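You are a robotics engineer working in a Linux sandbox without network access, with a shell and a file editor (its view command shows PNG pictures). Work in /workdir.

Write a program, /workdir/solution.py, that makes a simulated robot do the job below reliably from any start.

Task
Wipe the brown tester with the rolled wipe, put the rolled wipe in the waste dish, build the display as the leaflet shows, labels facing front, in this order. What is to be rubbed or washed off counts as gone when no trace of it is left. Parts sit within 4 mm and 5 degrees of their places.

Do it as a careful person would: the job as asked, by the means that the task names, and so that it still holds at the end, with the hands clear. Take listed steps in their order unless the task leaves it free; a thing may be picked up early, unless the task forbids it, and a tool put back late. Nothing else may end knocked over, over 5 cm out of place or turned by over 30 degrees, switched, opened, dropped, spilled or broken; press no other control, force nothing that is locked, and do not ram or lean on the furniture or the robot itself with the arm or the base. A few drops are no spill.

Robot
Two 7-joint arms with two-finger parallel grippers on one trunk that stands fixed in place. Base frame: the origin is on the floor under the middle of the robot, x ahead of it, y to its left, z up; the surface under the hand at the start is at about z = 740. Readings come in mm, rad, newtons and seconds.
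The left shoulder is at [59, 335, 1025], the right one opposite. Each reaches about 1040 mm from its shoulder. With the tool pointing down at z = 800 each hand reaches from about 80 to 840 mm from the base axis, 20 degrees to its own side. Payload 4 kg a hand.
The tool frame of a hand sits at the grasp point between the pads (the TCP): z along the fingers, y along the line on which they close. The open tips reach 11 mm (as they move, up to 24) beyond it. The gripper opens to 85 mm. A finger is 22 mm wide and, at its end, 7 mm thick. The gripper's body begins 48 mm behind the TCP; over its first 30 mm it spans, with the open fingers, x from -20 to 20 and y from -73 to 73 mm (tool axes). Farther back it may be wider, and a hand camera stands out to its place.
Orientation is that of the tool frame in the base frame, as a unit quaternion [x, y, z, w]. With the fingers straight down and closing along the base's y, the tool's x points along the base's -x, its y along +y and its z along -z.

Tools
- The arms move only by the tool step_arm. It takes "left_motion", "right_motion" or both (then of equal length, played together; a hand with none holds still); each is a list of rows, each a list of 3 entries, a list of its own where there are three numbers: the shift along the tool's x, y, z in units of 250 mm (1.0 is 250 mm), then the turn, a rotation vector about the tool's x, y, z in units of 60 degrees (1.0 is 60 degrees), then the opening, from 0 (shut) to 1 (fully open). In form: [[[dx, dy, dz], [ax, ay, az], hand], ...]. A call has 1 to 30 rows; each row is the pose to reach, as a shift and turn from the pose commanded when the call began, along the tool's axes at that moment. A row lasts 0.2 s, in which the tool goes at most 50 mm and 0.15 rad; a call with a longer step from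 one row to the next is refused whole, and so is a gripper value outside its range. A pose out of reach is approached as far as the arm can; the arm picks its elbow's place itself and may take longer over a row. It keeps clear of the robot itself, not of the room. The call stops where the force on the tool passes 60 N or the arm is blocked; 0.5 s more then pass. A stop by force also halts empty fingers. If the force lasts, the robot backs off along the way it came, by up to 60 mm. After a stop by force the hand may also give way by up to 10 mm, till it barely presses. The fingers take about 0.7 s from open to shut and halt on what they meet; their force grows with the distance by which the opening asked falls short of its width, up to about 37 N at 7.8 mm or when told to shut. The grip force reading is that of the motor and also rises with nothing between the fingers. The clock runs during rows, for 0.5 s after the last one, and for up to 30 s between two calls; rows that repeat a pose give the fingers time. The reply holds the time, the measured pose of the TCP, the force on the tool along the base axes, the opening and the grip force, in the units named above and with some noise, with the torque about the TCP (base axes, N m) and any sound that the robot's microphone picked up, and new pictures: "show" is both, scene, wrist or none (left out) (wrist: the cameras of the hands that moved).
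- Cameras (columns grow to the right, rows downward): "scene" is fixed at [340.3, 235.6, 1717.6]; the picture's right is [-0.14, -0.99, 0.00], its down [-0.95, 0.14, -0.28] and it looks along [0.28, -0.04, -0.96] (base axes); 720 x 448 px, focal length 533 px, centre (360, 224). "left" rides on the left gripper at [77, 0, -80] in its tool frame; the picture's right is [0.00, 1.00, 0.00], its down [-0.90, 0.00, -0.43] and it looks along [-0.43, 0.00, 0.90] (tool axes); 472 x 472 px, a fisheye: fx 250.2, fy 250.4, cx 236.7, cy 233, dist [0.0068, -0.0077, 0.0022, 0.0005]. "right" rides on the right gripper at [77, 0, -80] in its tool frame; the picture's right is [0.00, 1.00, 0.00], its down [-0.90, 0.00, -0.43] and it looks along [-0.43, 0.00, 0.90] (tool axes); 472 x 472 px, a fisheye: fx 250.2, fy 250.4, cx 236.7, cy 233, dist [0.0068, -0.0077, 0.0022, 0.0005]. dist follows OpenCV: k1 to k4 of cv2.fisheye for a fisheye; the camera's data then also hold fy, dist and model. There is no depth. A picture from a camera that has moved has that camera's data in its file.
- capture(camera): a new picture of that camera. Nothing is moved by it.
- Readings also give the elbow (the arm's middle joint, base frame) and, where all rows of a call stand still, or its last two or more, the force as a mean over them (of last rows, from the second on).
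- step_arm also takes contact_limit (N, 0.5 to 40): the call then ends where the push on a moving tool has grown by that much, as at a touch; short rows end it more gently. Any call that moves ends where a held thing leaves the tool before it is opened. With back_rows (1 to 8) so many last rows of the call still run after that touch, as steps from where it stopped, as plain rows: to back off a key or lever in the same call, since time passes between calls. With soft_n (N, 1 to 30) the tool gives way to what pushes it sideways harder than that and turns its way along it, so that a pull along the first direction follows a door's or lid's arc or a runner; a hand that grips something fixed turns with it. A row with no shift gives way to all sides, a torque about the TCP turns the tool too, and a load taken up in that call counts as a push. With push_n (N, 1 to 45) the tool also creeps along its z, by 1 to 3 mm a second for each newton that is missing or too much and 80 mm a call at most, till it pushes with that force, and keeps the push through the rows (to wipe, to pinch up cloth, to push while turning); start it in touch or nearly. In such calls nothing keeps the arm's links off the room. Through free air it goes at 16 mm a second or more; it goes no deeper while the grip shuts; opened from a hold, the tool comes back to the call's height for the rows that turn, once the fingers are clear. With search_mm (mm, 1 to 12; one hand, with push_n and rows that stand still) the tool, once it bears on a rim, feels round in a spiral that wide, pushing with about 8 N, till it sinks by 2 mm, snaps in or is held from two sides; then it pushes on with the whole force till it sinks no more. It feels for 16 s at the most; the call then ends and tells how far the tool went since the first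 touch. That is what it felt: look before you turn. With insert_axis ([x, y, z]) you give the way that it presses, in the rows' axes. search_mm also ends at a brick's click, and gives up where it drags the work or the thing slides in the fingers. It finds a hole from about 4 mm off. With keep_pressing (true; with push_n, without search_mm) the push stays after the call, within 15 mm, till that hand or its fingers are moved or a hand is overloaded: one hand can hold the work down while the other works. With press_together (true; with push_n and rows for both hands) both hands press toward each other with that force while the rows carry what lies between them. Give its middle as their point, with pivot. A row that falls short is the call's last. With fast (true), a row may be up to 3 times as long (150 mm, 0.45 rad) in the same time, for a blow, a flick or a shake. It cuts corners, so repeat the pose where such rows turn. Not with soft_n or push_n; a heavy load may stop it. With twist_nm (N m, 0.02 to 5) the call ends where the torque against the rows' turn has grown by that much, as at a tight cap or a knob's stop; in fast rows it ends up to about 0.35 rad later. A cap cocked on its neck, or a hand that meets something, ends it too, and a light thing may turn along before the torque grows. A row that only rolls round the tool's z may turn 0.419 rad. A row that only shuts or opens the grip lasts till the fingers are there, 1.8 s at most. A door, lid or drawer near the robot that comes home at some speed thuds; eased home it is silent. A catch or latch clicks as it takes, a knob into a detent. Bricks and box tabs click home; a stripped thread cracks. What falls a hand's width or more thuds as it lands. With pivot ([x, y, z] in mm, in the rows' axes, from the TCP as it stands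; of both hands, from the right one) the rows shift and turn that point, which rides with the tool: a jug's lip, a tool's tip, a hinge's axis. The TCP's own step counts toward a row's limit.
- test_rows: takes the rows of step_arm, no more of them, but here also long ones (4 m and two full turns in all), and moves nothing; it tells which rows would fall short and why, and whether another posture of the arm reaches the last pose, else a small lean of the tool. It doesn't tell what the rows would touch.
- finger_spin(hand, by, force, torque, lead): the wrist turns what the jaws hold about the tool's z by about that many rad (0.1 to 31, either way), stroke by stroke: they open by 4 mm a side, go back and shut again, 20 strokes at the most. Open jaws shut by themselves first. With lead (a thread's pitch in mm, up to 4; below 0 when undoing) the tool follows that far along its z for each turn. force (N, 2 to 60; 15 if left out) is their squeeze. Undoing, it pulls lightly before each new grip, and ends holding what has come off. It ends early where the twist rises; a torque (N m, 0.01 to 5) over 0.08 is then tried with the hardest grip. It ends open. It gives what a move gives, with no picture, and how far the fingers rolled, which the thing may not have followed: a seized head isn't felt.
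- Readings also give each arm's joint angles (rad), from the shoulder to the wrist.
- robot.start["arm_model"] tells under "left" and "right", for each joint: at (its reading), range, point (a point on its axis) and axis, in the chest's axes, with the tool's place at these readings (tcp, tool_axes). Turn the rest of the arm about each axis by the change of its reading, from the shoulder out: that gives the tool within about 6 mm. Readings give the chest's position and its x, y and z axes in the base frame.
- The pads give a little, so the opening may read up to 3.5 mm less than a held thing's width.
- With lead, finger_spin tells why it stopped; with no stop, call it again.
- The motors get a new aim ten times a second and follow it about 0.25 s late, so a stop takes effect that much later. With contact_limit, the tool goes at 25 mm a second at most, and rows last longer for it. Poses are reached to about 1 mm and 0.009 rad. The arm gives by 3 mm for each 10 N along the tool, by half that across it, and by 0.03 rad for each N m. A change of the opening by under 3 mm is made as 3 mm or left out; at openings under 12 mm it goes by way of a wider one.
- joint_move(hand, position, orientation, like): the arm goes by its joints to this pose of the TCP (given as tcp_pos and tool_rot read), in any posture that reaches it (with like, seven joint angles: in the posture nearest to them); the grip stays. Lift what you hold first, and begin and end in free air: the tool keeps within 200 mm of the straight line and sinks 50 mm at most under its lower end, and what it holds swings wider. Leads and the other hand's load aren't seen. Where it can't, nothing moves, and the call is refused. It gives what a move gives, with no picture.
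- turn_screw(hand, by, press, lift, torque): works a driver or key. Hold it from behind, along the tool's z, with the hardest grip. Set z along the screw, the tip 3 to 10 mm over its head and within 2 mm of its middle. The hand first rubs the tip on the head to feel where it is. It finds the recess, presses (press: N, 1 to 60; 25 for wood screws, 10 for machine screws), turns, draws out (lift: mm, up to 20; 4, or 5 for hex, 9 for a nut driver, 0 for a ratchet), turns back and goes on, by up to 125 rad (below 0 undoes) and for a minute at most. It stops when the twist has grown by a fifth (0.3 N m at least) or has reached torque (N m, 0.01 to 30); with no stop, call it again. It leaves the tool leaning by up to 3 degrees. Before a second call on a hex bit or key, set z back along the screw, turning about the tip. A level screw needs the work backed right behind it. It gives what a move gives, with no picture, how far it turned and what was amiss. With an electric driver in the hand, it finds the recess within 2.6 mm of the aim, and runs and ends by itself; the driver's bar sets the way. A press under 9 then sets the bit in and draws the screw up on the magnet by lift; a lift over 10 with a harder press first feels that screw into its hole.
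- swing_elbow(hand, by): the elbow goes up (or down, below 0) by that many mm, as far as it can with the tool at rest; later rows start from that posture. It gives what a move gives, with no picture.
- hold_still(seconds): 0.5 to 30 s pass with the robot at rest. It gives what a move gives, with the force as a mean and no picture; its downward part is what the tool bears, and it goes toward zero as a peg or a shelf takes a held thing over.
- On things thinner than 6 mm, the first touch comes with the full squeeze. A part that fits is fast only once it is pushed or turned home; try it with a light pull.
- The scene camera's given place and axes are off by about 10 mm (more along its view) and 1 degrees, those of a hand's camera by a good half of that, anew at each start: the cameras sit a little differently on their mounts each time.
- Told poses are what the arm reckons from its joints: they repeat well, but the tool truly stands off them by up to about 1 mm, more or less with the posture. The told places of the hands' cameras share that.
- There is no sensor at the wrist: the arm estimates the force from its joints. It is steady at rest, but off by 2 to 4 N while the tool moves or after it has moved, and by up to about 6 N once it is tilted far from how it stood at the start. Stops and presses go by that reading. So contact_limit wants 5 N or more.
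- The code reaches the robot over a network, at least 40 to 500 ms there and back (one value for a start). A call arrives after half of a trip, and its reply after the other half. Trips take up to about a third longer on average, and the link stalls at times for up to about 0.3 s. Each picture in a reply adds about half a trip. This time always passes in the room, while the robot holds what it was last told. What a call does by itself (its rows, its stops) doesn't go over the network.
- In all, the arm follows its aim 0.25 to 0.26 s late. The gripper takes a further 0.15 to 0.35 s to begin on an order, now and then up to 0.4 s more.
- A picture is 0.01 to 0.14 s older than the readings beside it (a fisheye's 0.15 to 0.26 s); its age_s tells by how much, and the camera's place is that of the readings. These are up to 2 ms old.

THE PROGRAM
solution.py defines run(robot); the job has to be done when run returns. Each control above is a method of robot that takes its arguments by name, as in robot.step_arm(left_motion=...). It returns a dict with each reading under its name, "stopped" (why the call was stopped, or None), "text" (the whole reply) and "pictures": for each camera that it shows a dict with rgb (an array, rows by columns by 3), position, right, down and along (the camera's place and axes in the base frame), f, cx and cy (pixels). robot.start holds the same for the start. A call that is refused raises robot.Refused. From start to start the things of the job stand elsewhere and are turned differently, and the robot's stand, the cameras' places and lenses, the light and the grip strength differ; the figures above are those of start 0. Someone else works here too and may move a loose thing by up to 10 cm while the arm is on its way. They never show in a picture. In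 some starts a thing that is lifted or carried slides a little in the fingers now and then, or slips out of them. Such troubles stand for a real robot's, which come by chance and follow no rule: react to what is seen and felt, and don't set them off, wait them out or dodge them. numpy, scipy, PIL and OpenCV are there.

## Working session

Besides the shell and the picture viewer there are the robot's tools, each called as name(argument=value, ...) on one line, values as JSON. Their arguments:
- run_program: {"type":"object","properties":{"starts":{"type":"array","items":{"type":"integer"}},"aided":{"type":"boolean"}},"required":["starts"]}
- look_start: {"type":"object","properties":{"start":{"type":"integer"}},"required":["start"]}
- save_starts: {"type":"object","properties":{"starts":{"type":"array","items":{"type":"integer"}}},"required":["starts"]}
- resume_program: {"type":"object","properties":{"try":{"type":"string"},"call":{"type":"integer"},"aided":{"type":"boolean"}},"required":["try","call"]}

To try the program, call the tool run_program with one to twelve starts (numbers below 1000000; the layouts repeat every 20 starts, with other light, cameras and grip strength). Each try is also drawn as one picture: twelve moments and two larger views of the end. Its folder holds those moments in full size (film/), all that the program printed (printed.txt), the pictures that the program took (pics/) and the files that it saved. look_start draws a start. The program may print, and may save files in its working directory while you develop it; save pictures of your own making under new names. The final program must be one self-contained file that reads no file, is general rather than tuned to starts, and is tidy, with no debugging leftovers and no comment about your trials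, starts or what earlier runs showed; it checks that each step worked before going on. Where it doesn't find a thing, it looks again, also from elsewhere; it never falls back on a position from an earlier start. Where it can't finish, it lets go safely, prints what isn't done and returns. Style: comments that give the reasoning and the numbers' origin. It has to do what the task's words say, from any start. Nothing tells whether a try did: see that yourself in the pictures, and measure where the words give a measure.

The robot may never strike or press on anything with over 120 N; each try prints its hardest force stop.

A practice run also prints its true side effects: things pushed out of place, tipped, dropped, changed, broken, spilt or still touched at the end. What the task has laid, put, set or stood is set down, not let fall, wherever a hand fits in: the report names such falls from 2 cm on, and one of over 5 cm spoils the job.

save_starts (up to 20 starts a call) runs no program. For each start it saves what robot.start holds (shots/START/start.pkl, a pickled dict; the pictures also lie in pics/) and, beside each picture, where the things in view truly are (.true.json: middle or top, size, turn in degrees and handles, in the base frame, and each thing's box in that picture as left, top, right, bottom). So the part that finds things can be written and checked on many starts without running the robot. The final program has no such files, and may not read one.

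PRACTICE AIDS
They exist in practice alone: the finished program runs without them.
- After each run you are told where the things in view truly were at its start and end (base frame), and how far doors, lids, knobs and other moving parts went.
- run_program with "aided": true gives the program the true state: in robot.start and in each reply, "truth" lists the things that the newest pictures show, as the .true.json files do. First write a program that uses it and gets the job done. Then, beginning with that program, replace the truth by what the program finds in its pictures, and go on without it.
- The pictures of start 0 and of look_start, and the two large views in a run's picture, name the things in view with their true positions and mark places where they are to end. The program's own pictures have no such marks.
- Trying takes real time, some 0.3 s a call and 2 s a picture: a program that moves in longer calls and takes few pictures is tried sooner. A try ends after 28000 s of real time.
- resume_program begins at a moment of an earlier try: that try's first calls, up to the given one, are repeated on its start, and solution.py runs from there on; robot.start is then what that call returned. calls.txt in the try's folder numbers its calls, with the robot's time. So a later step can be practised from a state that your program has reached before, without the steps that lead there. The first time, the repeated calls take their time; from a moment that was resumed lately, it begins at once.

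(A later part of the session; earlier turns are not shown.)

run_program(starts=[125,126,127,128,129,130,131,132])

```text
start 125: the program ran to its end; ended at 1303 s after 502 calls; force stops 0; side effects: none; picture: runs/047_start125/film.png
truly, at the start (base frame, mm): rolled wipe middle [561.0, -118.0, 757.0], its own corners [[565.0, -66.0, 764.0], [558.0, -85.0, 762.0], [573.0, -89.0, 749.0], [577.0, -65.0, 752.0]], 11% lying open; brown tester middle [624.0, 10.0, 801.0], turned -102.0 degrees; display dish top [530.0, 478.0, 752.0], turned -91.0 degrees; side cheek middle [680.0, 551.0, 810.0], turned -91.0 degrees; side cheek middle [631.0, 462.0, 810.0], turned -91.0 degrees; header card middle [725.0, 505.0, 805.0], turned -91.0 degrees; front rail middle [584.0, 507.0, 764.0], turned -91.0 degrees; pink tester middle [748.0, -168.0, 816.0], turned -104.0 degrees; teal tester middle [764.0, 1.0, 816.0], turned -83.0 degrees; orange tester middle [723.0, -91.0, 816.0], turned -167.0 degrees; grey tester middle [649.0, -153.0, 801.0], turned -85.0 degrees; grey tester's flip lid middle [648.0, -154.0, 858.0], turned to -0.0 degrees (shut 0.0, open 150.0); orange tester's flip lid middle [723.0, -91.0, 887.0], turned to -0.0 degrees (shut 0.0, open 150.0); brown tester's flip lid middle [624.0, 10.0, 858.0], turned to -0.0 degrees (shut 0.0, open 150.0); pink tester's flip lid middle [747.0, -168.0, 887.0], turned to -0.0 degrees (shut 0.0, open 150.0); display base middle [625.0, 220.0, 763.0], turned -90.0 degrees
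truly, at the end (base frame, mm): rolled wipe middle [528.0, 475.0, 762.0], its own corners [[531.0, 526.0, 767.0], [525.0, 506.0, 768.0], [504.0, 500.0, 754.0], [515.0, 523.0, 753.0]], 13% lying open; brown tester middle [600.0, 266.0, 807.0], turned -89.0 degrees; display dish top [528.0, 478.0, 752.0], turned -90.0 degrees; side cheek middle [624.0, 112.0, 811.0], turned 0.0 degrees; side cheek middle [625.0, 328.0, 811.0], turned 0.0 degrees; header card middle [677.0, 220.0, 896.0], turned -90.0 degrees; front rail middle [573.0, 220.0, 782.0], turned -90.0 degrees; pink tester middle [649.0, 283.0, 847.0], turned -89.0 degrees; teal tester middle [648.0, 219.0, 847.0], turned -91.0 degrees; orange tester middle [648.0, 155.0, 847.0], turned -93.0 degrees; grey tester middle [600.0, 176.0, 807.0], turned -89.0 degrees; waste dish middle [528.0, 478.0, 762.0], turned -90.0 degrees; parts board middle [620.0, 507.0, 751.0], turned -91.0 degrees; pink tester's flip lid middle [648.0, 283.0, 918.0], turned to -0.0 degrees (shut 0.0, open 150.0); brown tester's flip lid middle [600.0, 266.0, 864.0], turned to -0.0 degrees (shut 0.0, open 150.0); teal tester's flip lid middle [648.0, 219.0, 918.0], turned to -0.0 degrees (shut 0.0, open 150.0)
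truly, parts that move: grey tester's flip lid turns from 0 (shut) to 150 (open) degrees: -0 at the start, -0 to -0 on the way, -0 at the end; orange tester's flip lid turns from 0 (shut) to 150 (open) degrees: -0 at the start, -0 to -0 on the way, -0 at the end; brown tester's flip lid turns from 0 (shut) to 150 (open) degrees: -0 at the start, -0 to -0 on the way, -0 at the end; pink tester's flip lid turns from 0 (shut) to 150 (open) degrees: -0 at the start, -0 to -0 on the way, -0 at the end; teal tester's flip lid turns from 0 (shut) to 150 (open) degrees: -0 at the start, -0 to -0 on the way, -0 at the end

start 126: the program ran to its end; ended at 1112 s after 465 calls; force stops 0; side effects: none; picture: runs/047_start126/film.png
truly, at the start (base frame, mm): rolled wipe middle [524.0, -355.0, 757.0], its own corners [[518.0, -303.0, 764.0], [516.0, -324.0, 762.0], [530.0, -325.0, 749.0], [530.0, -300.0, 752.0]], 11% lying open; brown tester middle [575.0, -203.0, 801.0], turned 71.0 degrees; display dish top [549.0, 306.0, 752.0], turned -103.0 degrees; side cheek middle [711.0, 345.0, 810.0], turned -103.0 degrees; side cheek middle [644.0, 268.0, 810.0], turned -103.0 degrees; header card middle [746.0, 290.0, 805.0], turned -103.0 degrees; front rail middle [609.0, 323.0, 764.0], turned -103.0 degrees; pink tester middle [718.0, -368.0, 816.0], turned -93.0 degrees; teal tester middle [701.0, -199.0, 816.0], turned -72.0 degrees; orange tester middle [678.0, -281.0, 816.0], turned -8.0 degrees; grey tester middle [618.0, -373.0, 801.0], turned -74.0 degrees; grey tester's flip lid middle [617.0, -373.0, 858.0], turned to -0.0 degrees (shut 0.0, open 150.0); orange tester's flip lid middle [678.0, -282.0, 887.0], turned to -0.0 degrees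 (shut 0.0, open 150.0); brown tester's flip lid middle [575.0, -203.0, 858.0], turned to -0.0 degrees (shut 0.0, open 150.0); pink tester's flip lid middle [717.0, -368.0, 887.0], turned to -0.0 degrees (shut 0.0, open 150.0); teal tester's flip lid middle [700.0, -199.0, 887.0], turned to -0.0 degrees (shut 0.0, open 150.0)
truly, at the end (base frame, mm): rolled wipe middle [548.0, 298.0, 762.0], its own corners [[557.0, 351.0, 766.0], [552.0, 331.0, 764.0], [523.0, 322.0, 761.0], [538.0, 350.0, 752.0]], 15% lying open; brown tester middle [603.0, 65.0, 807.0], turned -89.0 degrees; display dish top [550.0, 305.0, 752.0], turned -103.0 degrees; side cheek middle [625.0, -88.0, 811.0], turned 0.0 degrees; side cheek middle [625.0, 128.0, 811.0], turned 0.0 degrees; header card middle [678.0, 20.0, 896.0], turned -90.0 degrees; front rail middle [574.0, 19.0, 782.0], turned -90.0 degrees; pink tester middle [648.0, 84.0, 847.0], turned -90.0 degrees; teal tester middle [649.0, 19.0, 847.0], turned -91.0 degrees; orange tester middle [648.0, -43.0, 847.0], turned -89.0 degrees; grey tester middle [601.0, -24.0, 807.0], turned -90.0 degrees; waste dish middle [550.0, 305.0, 762.0], turned -103.0 degrees; parts board middle [615.0, -293.0, 744.0], turned -84.0 degrees; parts board middle [642.0, 315.0, 751.0], turned -103.0 degrees
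truly, parts that move: grey tester's flip lid turns from 0 (shut) to 150 (open) degrees: -0 at the start, -0 to -0 on the way, -0 at the end; orange tester's flip lid turns from 0 (shut) to 150 (open) degrees: -0 at the start, -0 to -0 on the way, -0 at the end; brown tester's flip lid turns from 0 (shut) to 150 (open) degrees: -0 at the start, -0 to -0 on the way, -0 at the end; pink tester's flip lid turns from 0 (shut) to 150 (open) degrees: -0 at the start, -0 to -0 on the way, -0 at the end; teal tester's flip lid turns from 0 (shut) to 150 (open) degrees: -0 at the start, -0 to -0 on the way, -0 at the end

start 127: the program ran to its end; ended at 489 s after 195 calls; force stops 0; side effects: display wipe is still touched; picture: runs/047_start127/film.png
truly, at the start (base frame, mm): rolled wipe middle [509.0, -334.0, 757.0], its own corners [[503.0, -282.0, 764.0], [501.0, -302.0, 762.0], [515.0, -304.0, 749.0], [516.0, -279.0, 752.0]], 11% lying open; brown tester middle [549.0, -198.0, 801.0], turned -92.0 degrees; display dish top [511.0, 313.0, 752.0], turned -95.0 degrees; side cheek middle [666.0, 374.0, 810.0], turned -95.0 degrees; side cheek middle [610.0, 289.0, 810.0], turned -95.0 degrees; header card middle [708.0, 325.0, 805.0], turned -95.0 degrees; front rail middle [568.0, 338.0, 764.0], turned -95.0 degrees; pink tester middle [702.0, -351.0, 816.0], turned -94.0 degrees; teal tester middle [685.0, -200.0, 816.0], turned 102.0 degrees; orange tester middle [667.0, -283.0, 816.0], turned -22.0 degrees; grey tester middle [602.0, -354.0, 801.0], turned -75.0 degrees; brown tester's flip lid middle [549.0, -198.0, 858.0], turned to -0.0 degrees (shut 0.0, open 150.0); grey tester's flip lid middle [601.0, -354.0, 858.0], turned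 to -0.0 degrees (shut 0.0, open 150.0); orange tester's flip lid middle [667.0, -283.0, 887.0], turned to -0.0 degrees (shut 0.0, open 150.0); teal tester's flip lid middle [685.0, -200.0, 887.0], turned to -0.0 degrees (shut 0.0, open 150.0); waste dish middle [511.0, 313.0, 762.0], turned -95.0 degrees
truly, at the end (base frame, mm): rolled wipe middle [469.0, 517.0, 881.0], its own corners [[449.0, 512.0, 795.0], [472.0, 536.0, 873.0], [473.0, 516.0, 990.0], [433.0, 575.0, 841.0]], 15% lying open; brown tester middle [511.0, 22.0, 793.0], turned 0.0 degrees; display dish top [511.0, 313.0, 752.0], turned -95.0 degrees; side cheek middle [666.0, 374.0, 810.0], turned -95.0 degrees; side cheek middle [610.0, 289.0, 810.0], turned -95.0 degrees; header card middle [708.0, 325.0, 805.0], turned -95.0 degrees; front rail middle [568.0, 338.0, 764.0], turned -95.0 degrees; pink tester middle [702.0, -351.0, 816.0], turned -94.0 degrees; teal tester middle [685.0, -200.0, 816.0], turned 102.0 degrees; orange tester middle [667.0, -283.0, 816.0], turned -22.0 degrees; grey tester middle [602.0, -354.0, 801.0], turned -75.0 degrees; grey tester's flip lid middle [601.0, -354.0, 858.0], turned to -0.0 degrees (shut 0.0, open 150.0); pink tester's flip lid middle [701.0, -351.0, 887.0], turned to -0.0 degrees (shut 0.0, open 150.0); waste dish middle [511.0, 313.0, 762.0], turned -95.0 degrees; orange tester's flip lid middle [667.0, -283.0, 887.0], turned to -0.0 degrees (shut 0.0, open 150.0); parts board middle [603.0, 335.0, 751.0], turned -95.0 degrees
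truly, parts that move: brown tester's flip lid turns from 0 (shut) to 150 (open) degrees: -0 at the start, -0 to -0 on the way, -0 at the end; grey tester's flip lid turns from 0 (shut) to 150 (open) degrees: -0 at the start, -0 to -0 on the way, -0 at the end; orange tester's flip lid turns from 0 (shut) to 150 (open) degrees: -0 at the start, -0 to -0 on the way, -0 at the end; teal tester's flip lid turns from 0 (shut) to 150 (open) degrees: -0 at the start, -0 to -0 on the way, -0 at the end; pink tester's flip lid turns from 0 (shut) to 150 (open) degrees: -0 at the start, -0 to -0 on the way, -0 at the end
Stopped: the left hand can't get at the wipe. Not done: put the wipe in the waste dish; set the brown tester aside; set the first cheek in the display; set the second cheek in the display; set the header in the display; set the rail in the display; set the pink in the display; set the teal in the display; set the orange in the display; set the brown in the display; set the grey in the display; check the display.

start 128: the program ran to its end; ended at 1110 s after 448 calls; force stops 0; side effects: none; picture: runs/047_start128/film.png
truly, at the start (base frame, mm): rolled wipe middle [532.0, -332.0, 757.0], its own corners [[525.0, -280.0, 764.0], [523.0, -301.0, 762.0], [538.0, -302.0, 750.0], [538.0, -277.0, 752.0]], 11% lying open; brown tester middle [559.0, -195.0, 801.0], turned -114.0 degrees; display dish top [532.0, 290.0, 752.0], turned -86.0 degrees; side cheek middle [675.0, 376.0, 810.0], turned -86.0 degrees; side cheek middle [634.0, 283.0, 810.0], turned -86.0 degrees; header card middle [724.0, 335.0, 805.0], turned -86.0 degrees; front rail middle [584.0, 324.0, 764.0], turned -86.0 degrees; pink tester middle [735.0,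 -344.0, 816.0], turned 18.0 degrees; teal tester middle [724.0, -171.0, 816.0], turned 46.0 degrees; orange tester middle [697.0, -260.0, 816.0], turned -78.0 degrees; grey tester middle [626.0, -349.0, 801.0], turned -73.0 degrees; brown tester's flip lid middle [559.0, -195.0, 858.0], turned to -0.0 degrees (shut 0.0, open 150.0); grey tester's flip lid middle [626.0, -349.0, 858.0], turned to -0.0 degrees (shut 0.0, open 150.0); orange tester's flip lid middle [696.0, -260.0, 887.0], turned to -0.0 degrees (shut 0.0, open 150.0); pink tester's flip lid middle [736.0, -345.0, 887.0], turned to -0.0 degrees (shut 0.0, open 150.0); teal tester's flip lid middle [724.0, -172.0, 887.0], turned to -0.0 degrees (shut 0.0, open 150.0)
truly, at the end (base frame, mm): rolled wipe middle [530.0, 284.0, 762.0], its own corners [[526.0, 335.0, 768.0], [526.0, 316.0, 765.0], [505.0, 310.0, 753.0], [510.0, 333.0, 752.0]], 13% lying open; brown tester middle [602.0, 65.0, 807.0], turned -91.0 degrees; display dish top [530.0, 290.0, 752.0], turned -85.0 degrees; side cheek middle [626.0, -88.0, 811.0], turned 0.0 degrees; side cheek middle [625.0, 128.0, 811.0], turned 0.0 degrees; header card middle [677.0, 20.0, 896.0], turned -90.0 degrees; front rail middle [573.0, 19.0, 782.0], turned -90.0 degrees; pink tester middle [648.0, 84.0, 847.0], turned -89.0 degrees; teal tester middle [649.0, 20.0, 847.0], turned -90.0 degrees; orange tester middle [647.0, -43.0, 847.0], turned -89.0 degrees; grey tester middle [601.0, -24.0, 807.0], turned -89.0 degrees; waste dish middle [530.0, 290.0, 762.0], turned -85.0 degrees; parts board middle [619.0, 327.0, 751.0], turned -86.0 degrees; parts board middle [622.0, -269.0, 744.0], turned -83.0 degrees
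truly, parts that move: brown tester's flip lid turns from 0 (shut) to 150 (open) degrees: -0 at the start, -0 to 0.1 on the way, -0 at the end; grey tester's flip lid turns from 0 (shut) to 150 (open) degrees: -0 at the start, -0 to -0 on the way, -0 at the end; orange tester's flip lid turns from 0 (shut) to 150 (open) degrees: -0 at the start, -0 to -0 on the way, -0 at the end; pink tester's flip lid turns from 0 (shut) to 150 (open) degrees: -0 at the start, -0 to -0 on the way, -0 at the end; teal tester's flip lid turns from 0 (shut) to 150 (open) degrees: -0 at the start, -0 to -0 on the way, -0 at the end

start 129: the program ran to its end; ended at 1247 s after 470 calls; force stops 0; side effects: none; picture: runs/047_start129/film.png
truly, at the start (base frame, mm): rolled wipe middle [552.0, -206.0, 757.0], its own corners [[560.0, -154.0, 764.0], [552.0, -173.0, 762.0], [566.0, -178.0, 749.0], [573.0, -154.0, 752.0]], 11% lying open; brown tester middle [624.0, -83.0, 801.0], turned -106.0 degrees; display dish top [564.0, 443.0, 752.0], turned -111.0 degrees; side cheek middle [730.0, 459.0, 810.0], turned -111.0 degrees; side cheek middle [653.0, 392.0, 810.0], turned -111.0 degrees; header card middle [757.0, 401.0, 805.0], turned -111.0 degrees; front rail middle [625.0, 451.0, 764.0], turned -111.0 degrees; pink tester middle [736.0, -268.0, 816.0], turned -108.0 degrees; teal tester middle [763.0, -100.0, 816.0], turned -87.0 degrees; orange tester middle [730.0, -181.0, 816.0], turned -94.0 degrees; grey tester middle [638.0, -247.0, 801.0], turned -89.0 degrees; grey tester's flip lid middle [638.0, -247.0, 858.0], turned to -0.0 degrees (shut 0.0, open 150.0); brown tester's flip lid middle [624.0, -83.0, 858.0], turned to -0.0 degrees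 (shut 0.0, open 150.0); orange tester's flip lid middle [729.0, -181.0, 887.0], turned to -0.0 degrees (shut 0.0, open 150.0); pink tester's flip lid middle [735.0, -268.0, 887.0], turned to -0.0 degrees (shut 0.0, open 150.0); teal tester's flip lid middle [762.0, -100.0, 887.0], turned to -0.0 degrees (shut 0.0, open 150.0)
truly, at the end (base frame, mm): rolled wipe middle [562.0, 438.0, 763.0], its own corners [[584.0, 486.0, 763.0], [574.0, 469.0, 769.0], [560.0, 467.0, 759.0], [574.0, 490.0, 752.0]], 11% lying open; brown tester middle [601.0, 166.0, 807.0], turned -91.0 degrees; display dish top [563.0, 443.0, 752.0], turned -111.0 degrees; side cheek middle [624.0, 12.0, 811.0], turned 0.0 degrees; side cheek middle [626.0, 229.0, 811.0], turned 0.0 degrees; header card middle [677.0, 121.0, 896.0], turned -90.0 degrees; front rail middle [573.0, 120.0, 782.0], turned -90.0 degrees; pink tester middle [648.0, 184.0, 847.0], turned -90.0 degrees; teal tester middle [649.0, 120.0, 847.0], turned -90.0 degrees; orange tester middle [649.0, 56.0, 847.0], turned -89.0 degrees; grey tester middle [600.0, 76.0, 807.0], turned -92.0 degrees; waste dish middle [563.0, 443.0, 762.0], turned -111.0 degrees; parts board middle [659.0, 438.0, 751.0], turned -111.0 degrees; pink tester's flip lid middle [647.0, 184.0, 918.0], turned to -0.0 degrees (shut 0.0, open 150.0); brown tester's flip lid middle [600.0, 166.0, 864.0], turned to -0.0 degrees (shut 0.0, open 150.0)
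truly, parts that move: grey tester's flip lid turns from 0 (shut) to 150 (open) degrees: -0 at the start, -0 to -0 on the way, -0 at the end; brown tester's flip lid turns from 0 (shut) to 150 (open) degrees: -0 at the start, -0 to 0.1 on the way, -0 at the end; orange tester's flip lid turns from 0 (shut) to 150 (open) degrees: -0 at the start, -0 to -0 on the way, -0 at the end; pink tester's flip lid turns from 0 (shut) to 150 (open) degrees: -0 at the start, -0 to -0 on the way, -0 at the end; teal tester's flip lid turns from 0 (shut) to 150 (open) degrees: -0 at the start, -0 to -0 on the way, -0 at the end
Not confirmed: dust may be left on the brown tester's lid.

start 130: the program ran to its end; ended at 1093 s after 465 calls; force stops 0; side effects: none; picture: runs/047_start130/film.png
truly, at the start (base frame, mm): rolled wipe middle [521.0, -203.0, 757.0], its own corners [[526.0, -151.0, 764.0], [519.0, -170.0, 762.0], [533.0, -175.0, 749.0], [538.0, -150.0, 752.0]], 11% lying open; brown tester middle [586.0, -76.0, 801.0], turned -103.0 degrees; display dish top [568.0, 435.0, 752.0], turned -92.0 degrees; side cheek middle [720.0, 505.0, 810.0], turned -92.0 degrees; side cheek middle [669.0, 417.0, 810.0], turned -92.0 degrees; header card middle [764.0, 458.0, 805.0], turned -92.0 degrees; front rail middle [623.0, 463.0, 764.0], turned -92.0 degrees; pink tester middle [707.0, -256.0, 816.0], turned -105.0 degrees; teal tester middle [742.0, -91.0, 816.0], turned 50.0 degrees; orange tester middle [697.0, -169.0, 816.0], turned -91.0 degrees; grey tester middle [626.0, -242.0, 801.0], turned 42.0 degrees; waste dish middle [568.0, 435.0, 762.0], turned -92.0 degrees; parts board middle [659.0, 462.0, 751.0], turned -92.0 degrees
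truly, at the end (base frame, mm): rolled wipe middle [567.0, 430.0, 762.0], its own corners [[570.0, 483.0, 768.0], [567.0, 463.0, 767.0], [541.0, 454.0, 763.0], [557.0, 480.0, 752.0]], 13% lying open; brown tester middle [601.0, 166.0, 807.0], turned -90.0 degrees; display dish top [568.0, 435.0, 752.0], turned -92.0 degrees; side cheek middle [625.0, 12.0, 811.0], turned 0.0 degrees; side cheek middle [625.0, 228.0, 811.0], turned 0.0 degrees; header card middle [677.0, 121.0, 896.0], turned -90.0 degrees; front rail middle [573.0, 119.0, 782.0], turned -90.0 degrees; pink tester middle [649.0, 187.0, 847.0], turned -90.0 degrees; teal tester middle [647.0, 120.0, 847.0], turned -90.0 degrees; orange tester middle [648.0, 57.0, 847.0], turned -89.0 degrees; grey tester middle [601.0, 76.0, 807.0], turned -91.0 degrees; waste dish middle [568.0, 435.0, 762.0], turned -92.0 degrees; parts board middle [659.0, 462.0, 751.0], turned -92.0 degrees; pink tester's flip lid middle [648.0, 187.0, 918.0], turned to -0.0 degrees (shut 0.0, open 150.0); brown tester's flip lid middle [601.0, 166.0, 864.0], turned to -0.0 degrees (shut 0.0, open 150.0)
truly, parts that move: grey tester's flip lid turns from 0 (shut) to 150 (open) degrees: -0 at the start, -0 to 0.1 on the way, -0 at the end; pink tester's flip lid turns from 0 (shut) to 150 (open) degrees: -0 at the start, -0 to -0 on the way, -0 at the end; orange tester's flip lid turns from 0 (shut) to 150 (open) degrees: -0 at the start, -0 to -0 on the way, -0 at the end; brown tester's flip lid turns from 0 (shut) to 150 (open) degrees: -0 at the start, -0 to 0.1 on the way, -0 at the end; teal tester's flip lid turns from 0 (shut) to 150 (open) degrees: -0 at the start, -0 to -0 on the way, -0 at the end

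start 131: the program ran to its end; ended at 1467 s after 557 calls; force stops 0; side effects: none; picture: runs/047_start131/film.png
truly, at the start (base frame, mm): rolled wipe middle [568.0, -284.0, 757.0], its own corners [[564.0, -232.0, 764.0], [561.0, -252.0, 762.0], [575.0, -254.0, 749.0], [576.0, -229.0, 752.0]], 11% lying open; brown tester middle [600.0, -155.0, 801.0], turned -61.0 degrees; display dish top [564.0, 372.0, 752.0], turned -88.0 degrees; side cheek middle [711.0, 451.0, 810.0], turned -88.0 degrees; side cheek middle [666.0, 359.0, 810.0], turned -88.0 degrees; header card middle [758.0, 407.0, 805.0], turned -88.0 degrees; front rail middle [617.0, 403.0, 764.0], turned -88.0 degrees; pink tester middle [760.0, -306.0, 816.0], turned -96.0 degrees; teal tester middle [751.0, -136.0, 816.0], turned -75.0 degrees; orange tester middle [736.0, -222.0, 816.0], turned -82.0 degrees; grey tester middle [660.0, -306.0, 801.0], turned -77.0 degrees; brown tester's flip lid middle [600.0, -155.0, 858.0], turned to -0.0 degrees (shut 0.0, open 150.0); grey tester's flip lid middle [660.0, -306.0, 858.0], turned to -0.0 degrees (shut 0.0, open 150.0); orange tester's flip lid middle [735.0, -222.0, 887.0], turned to -0.0 degrees (shut 0.0, open 150.0); teal tester's flip lid middle [751.0, -136.0, 887.0], turned to -0.0 degrees (shut 0.0, open 150.0); pink tester's flip lid middle [759.0, -306.0, 887.0], turned to -0.0 degrees (shut 0.0, open 150.0)
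truly, at the end (base frame, mm): rolled wipe middle [561.0, 366.0, 763.0], its own corners [[561.0, 418.0, 769.0], [558.0, 398.0, 768.0], [542.0, 396.0, 755.0], [556.0, 417.0, 752.0]], 11% lying open; brown tester middle [601.0, 116.0, 807.0], turned -91.0 degrees; display dish top [561.0, 371.0, 752.0], turned -87.0 degrees; side cheek middle [625.0, -38.0, 811.0], turned 0.0 degrees; side cheek middle [625.0, 178.0, 811.0], turned 0.0 degrees; header card middle [678.0, 71.0, 896.0], turned -90.0 degrees; front rail middle [574.0, 70.0, 782.0], turned -90.0 degrees; pink tester middle [649.0, 135.0, 847.0], turned -89.0 degrees; teal tester middle [648.0, 70.0, 847.0], turned -90.0 degrees; orange tester middle [648.0, 6.0, 847.0], turned -89.0 degrees; grey tester middle [601.0, 27.0, 807.0], turned -92.0 degrees; waste dish middle [561.0, 371.0, 762.0], turned -87.0 degrees; parts board middle [653.0, 404.0, 751.0], turned -88.0 degrees; pink tester's flip lid middle [648.0, 135.0, 918.0], turned to -0.0 degrees (shut 0.0, open 150.0); parts board middle [661.0, -226.0, 744.0], turned -87.0 degrees
truly, parts that move: brown tester's flip lid turns from 0 (shut) to 150 (open) degrees: -0 at the start, -0 to 0.1 on the way, -0 at the end; grey tester's flip lid turns from 0 (shut) to 150 (open) degrees: -0 at the start, -0 to -0 on the way, -0 at the end; orange tester's flip lid turns from 0 (shut) to 150 (open) degrees: -0 at the start, -0 to -0 on the way, -0 at the end; teal tester's flip lid turns from 0 (shut) to 150 (open) degrees: -0 at the start, -0 to -0 on the way, -0 at the end; pink tester's flip lid turns from 0 (shut) to 150 (open) degrees: -0 at the start, -0 to -0 on the way, -0 at the end

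start 132: the program ran to its end; ended at 1189 s after 477 calls; force stops 0; side effects: none; picture: runs/047_start132/film.png
truly, at the start (base frame, mm): rolled wipe middle [568.0, -304.0, 757.0], its own corners [[558.0, -253.0, 764.0], [557.0, -273.0, 762.0], [572.0, -273.0, 749.0], [570.0, -248.0, 752.0]], 11% lying open; brown tester middle [594.0, -164.0, 801.0], turned -86.0 degrees; display dish top [552.0, 330.0, 752.0], turned -84.0 degrees; side cheek middle [692.0, 421.0, 810.0], turned -84.0 degrees; side cheek middle [654.0, 326.0, 810.0], turned -84.0 degrees; header card middle [743.0, 381.0, 805.0], turned -84.0 degrees; front rail middle [602.0, 366.0, 764.0], turned -84.0 degrees; pink tester middle [750.0, -325.0, 816.0], turned 151.0 degrees; teal tester middle [731.0, -133.0, 816.0], turned -67.0 degrees; orange tester middle [727.0, -220.0, 816.0], turned -74.0 degrees; grey tester middle [663.0, -314.0, 801.0], turned -69.0 degrees; brown tester's flip lid middle [594.0, -164.0, 858.0], turned to -0.0 degrees (shut 0.0, open 150.0); grey tester's flip lid middle [663.0, -314.0, 858.0], turned to -0.0 degrees (shut 0.0, open 150.0); orange tester's flip lid middle [726.0, -221.0, 887.0], turned to -0.0 degrees (shut 0.0, open 150.0); pink tester's flip lid middle [750.0, -324.0, 887.0], turned to -0.0 degrees (shut 0.0, open 150.0); teal tester's flip lid middle [730.0, -133.0, 887.0], turned to -0.0 degrees (shut 0.0, open 150.0)
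truly, at the end (base frame, mm): rolled wipe middle [569.0, 325.0, 763.0], its own corners [[572.0, 377.0, 763.0], [571.0, 357.0, 766.0], [558.0, 344.0, 778.0], [557.0, 373.0, 752.0]], 13% lying open; brown tester middle [601.0, 116.0, 807.0], turned -88.0 degrees; display dish top [552.0, 330.0, 752.0], turned -84.0 degrees; side cheek middle [625.0, -38.0, 811.0], turned 0.0 degrees; side cheek middle [625.0, 178.0, 811.0], turned 0.0 degrees; header card middle [677.0, 70.0, 896.0], turned -90.0 degrees; front rail middle [573.0, 69.0, 782.0], turned -90.0 degrees; pink tester middle [648.0, 133.0, 847.0], turned -88.0 degrees; teal tester middle [648.0, 71.0, 847.0], turned -91.0 degrees; orange tester middle [648.0, 6.0, 847.0], turned -89.0 degrees; grey tester middle [601.0, 26.0, 807.0], turned -90.0 degrees; waste dish middle [552.0, 330.0, 762.0], turned -84.0 degrees; parts board middle [636.0, 370.0, 751.0], turned -84.0 degrees; parts board middle [653.0, -234.0, 744.0], turned -79.0 degrees; pink tester's flip lid middle [647.0, 133.0, 918.0], turned to -0.0 degrees (shut 0.0, open 150.0)
truly, parts that move: brown tester's flip lid turns from 0 (shut) to 150 (open) degrees: -0 at the start, -0 to 0.1 on the way, -0 at the end; grey tester's flip lid turns from 0 (shut) to 150 (open) degrees: -0 at the start, -0 to -0 on the way, -0 at the end; orange tester's flip lid turns from 0 (shut) to 150 (open) degrees: -0 at the start, -0 to -0 on the way, -0 at the end; pink tester's flip lid turns from 0 (shut) to 150 (open) degrees: -0 at the start, -0 to -0 on the way, -0 at the end; teal tester's flip lid turns from 0 (shut) to 150 (open) degrees: -0 at the start, -0 to -0 on the way, -0 at the end
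```

View /workdir/runs/047_start127/film.png

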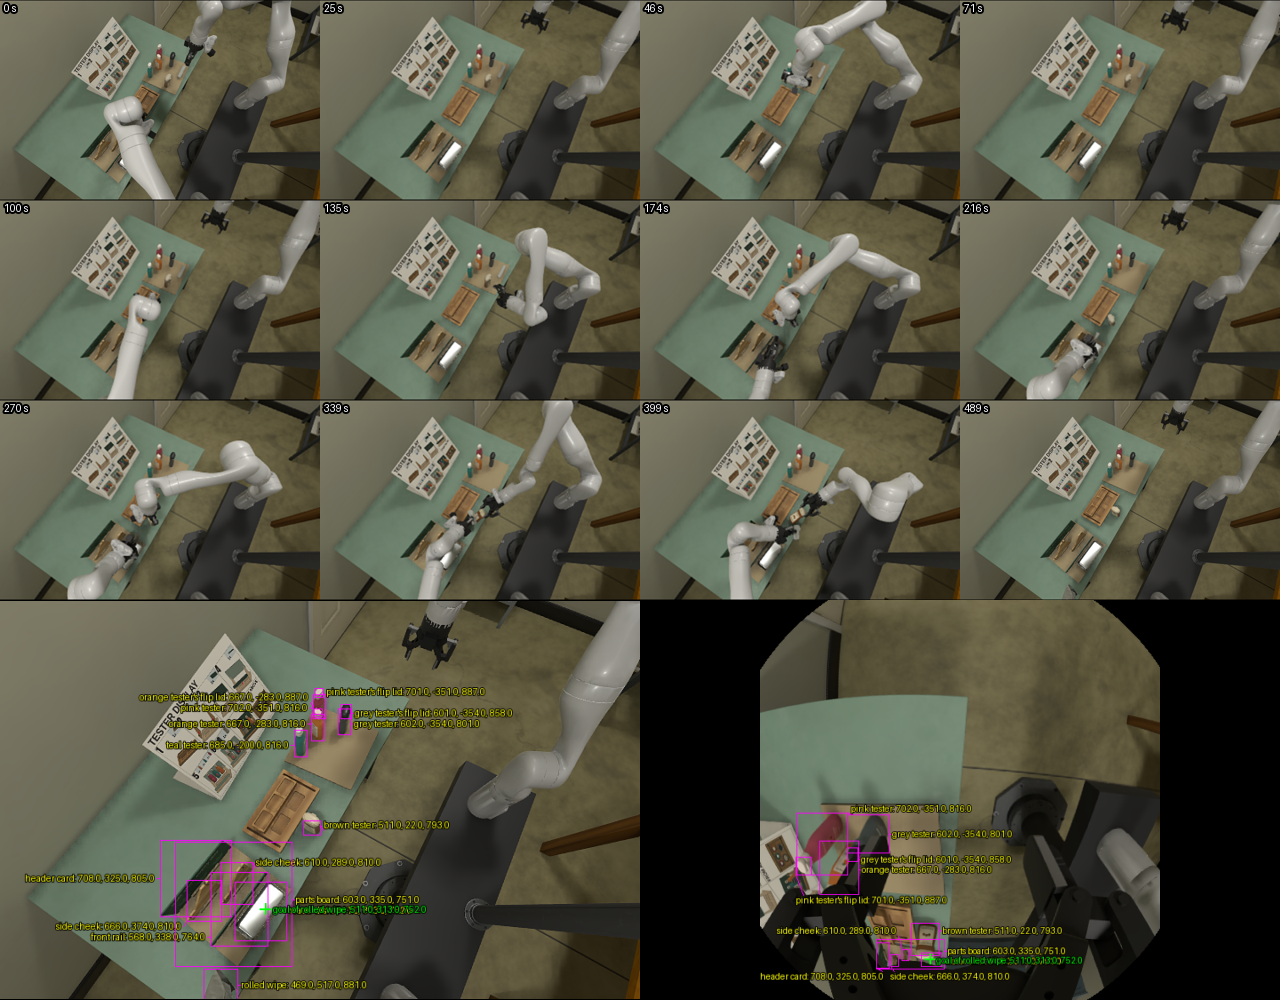

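```bash
cd /workdir; cat t82.py; tail -75 runs/047_start127/calls.txt | tr '\n' ';'; echo; ls runs/047_start127/pics | grep png | tail -30 | tr '\n' ' '; python3 - <<'EOF'
import os,glob
for d in sorted(glob.glob('runs/047*')):
    print(d,(os.path.getmtime(d+'/film')-os.path.getmtime(d+'/solution.py'))/60)
EOF
```

```text
# t82.py RUN... : lid after wiping, then the left camera's pictures of the sides (first = before wiping)
import glob,json,os,sys,cv2,numpy as np
def gam(im): 
    im=im/255.; return (np.clip(im/np.percentile(im,99),0,1)**.8*255).astype(np.uint8)
rows=[]
for run in sys.argv[1:]:
    F=sorted(glob.glob(f'runs/{run}/pics/*.json')); D=[json.load(open(f)) for f in F]; P=np.array([d['position'] for d in D])
    W=[k for k,f in enumerate(F) if 'left' in f and abs(P[k,2]-918)<5 and 530<P[k,0]<585 and abs(D[k]['along'][2])<.75 and k>25]
    W=[k for k in W if np.linalg.norm(P[k]-P[W[0]])<8]
    ims=[]
    for k in [W[0]-3]+W:
        d=D[k]; im=cv2.imread(F[k][:-4]+'png'); c=(235,225) if 'right' in F[k] else (240,90)
        r=55 if 'right' in F[k] else 88
        im=cv2.resize(gam(im[max(c[1]-r,0):c[1]+r,max(c[0]-r,0):c[0]+r]),(215,215),interpolation=cv2.INTER_CUBIC)
        cv2.putText(im,run[-3:]+':'+os.path.basename(F[k])[:3],(3,14),0,.45,(0,255,255),1); ims.append(im)
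    rows.append(np.hstack(ims))
w=max(r.shape[1] for r in rows); cv2.imwrite('v/a.png',np.vstack([np.pad(r,((0,0),(0,w-r.shape[1]),(0,0))) for r in rows]))
121 308.1 s step_arm;122 315.0 s step_arm;123 317.1 s step_arm;124 319.1 s step_arm;125 320.2 s step_arm;126 321.0 s step_arm;127 323.4 s step_arm;128 325.0 s step_arm;129 326.2 s step_arm;130 328.6 s step_arm;131 335.2 s step_arm;132 339.5 s step_arm;133 341.4 s step_arm;134 342.4 s step_arm;135 343.3 s step_arm;136 345.8 s step_arm;137 346.7 s step_arm;138 348.7 s step_arm;139 350.0 s step_arm;140 352.2 s step_arm;141 358.9 s step_arm;142 363.1 s step_arm;143 370.4 s step_arm;144 372.6 s step_arm;145 374.6 s step_arm;146 375.7 s step_arm;147 376.5 s step_arm;148 379.1 s step_arm;149 380.8 s step_arm;150 382.0 s step_arm;151 384.3 s step_arm;152 390.9 s step_arm;153 395.2 s step_arm;154 397.1 s step_arm;155 398.2 s step_arm;156 399.1 s step_arm;157 402.3 s step_arm;158 403.1 s step_arm;159 404.2 s step_arm;160 407.8 s step_arm;161 408.7 s step_arm;162 413.5 s step_arm;163 415.4 s step_arm;164 416.6 s step_arm;165 418.3 s step_arm;166 421.3 s step_arm;167 422.1 s step_arm;168 424.2 s step_arm;169 425.1 s step_arm;170 427.9 s step_arm;171 428.8 s step_arm;172 432.1 s step_arm;173 432.9 s step_arm;174 435.6 s step_arm;175 436.4 s step_arm;176 438.6 s step_arm;177 444.5 s step_arm;178 446.8 s step_arm;179 448.9 s joint_move;180 451.4 s step_arm;181 454.2 s step_arm;182 459.8 s step_arm;183 460.6 s step_arm;184 461.6 s step_arm;185 464.1 s step_arm;186 465.5 s step_arm;187 466.8 s step_arm;188 468.4 s step_arm;189 470.0 s step_arm;190 470.9 s step_arm;191 471.8 s step_arm;192 477.5 s step_arm;193 482.8 s step_arm;194 484.2 s step_arm;195 489.3 s joint_move;
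070_right.png 073_right.png 080_left.png 081_right.png 088_left.png 089_right.png 095_left.png 097_left.png 109_right.png 111_right.png 127_right.png 132_right.png 135_right.png 144_left.png 146_left.png 158_left.png 168_left.png 170_left.png 181_left.png 191_left.png 197_left.png 204_left.png 206_left.png 208_left.png 210_left.png 212_left.png 221_left.png 222_right.png 229_left.png 230_right.png runs/047_start125 92.36480679114659
runs/047_start126 88.47679292758306
runs/047_start127 83.45144338210424
runs/047_start128 90.47040346066157
runs/047_start129 104.83356715043386
runs/047_start130 84.88995695908865
runs/047_start131 99.43125804662705
runs/047_start132 89.09479106267294
```

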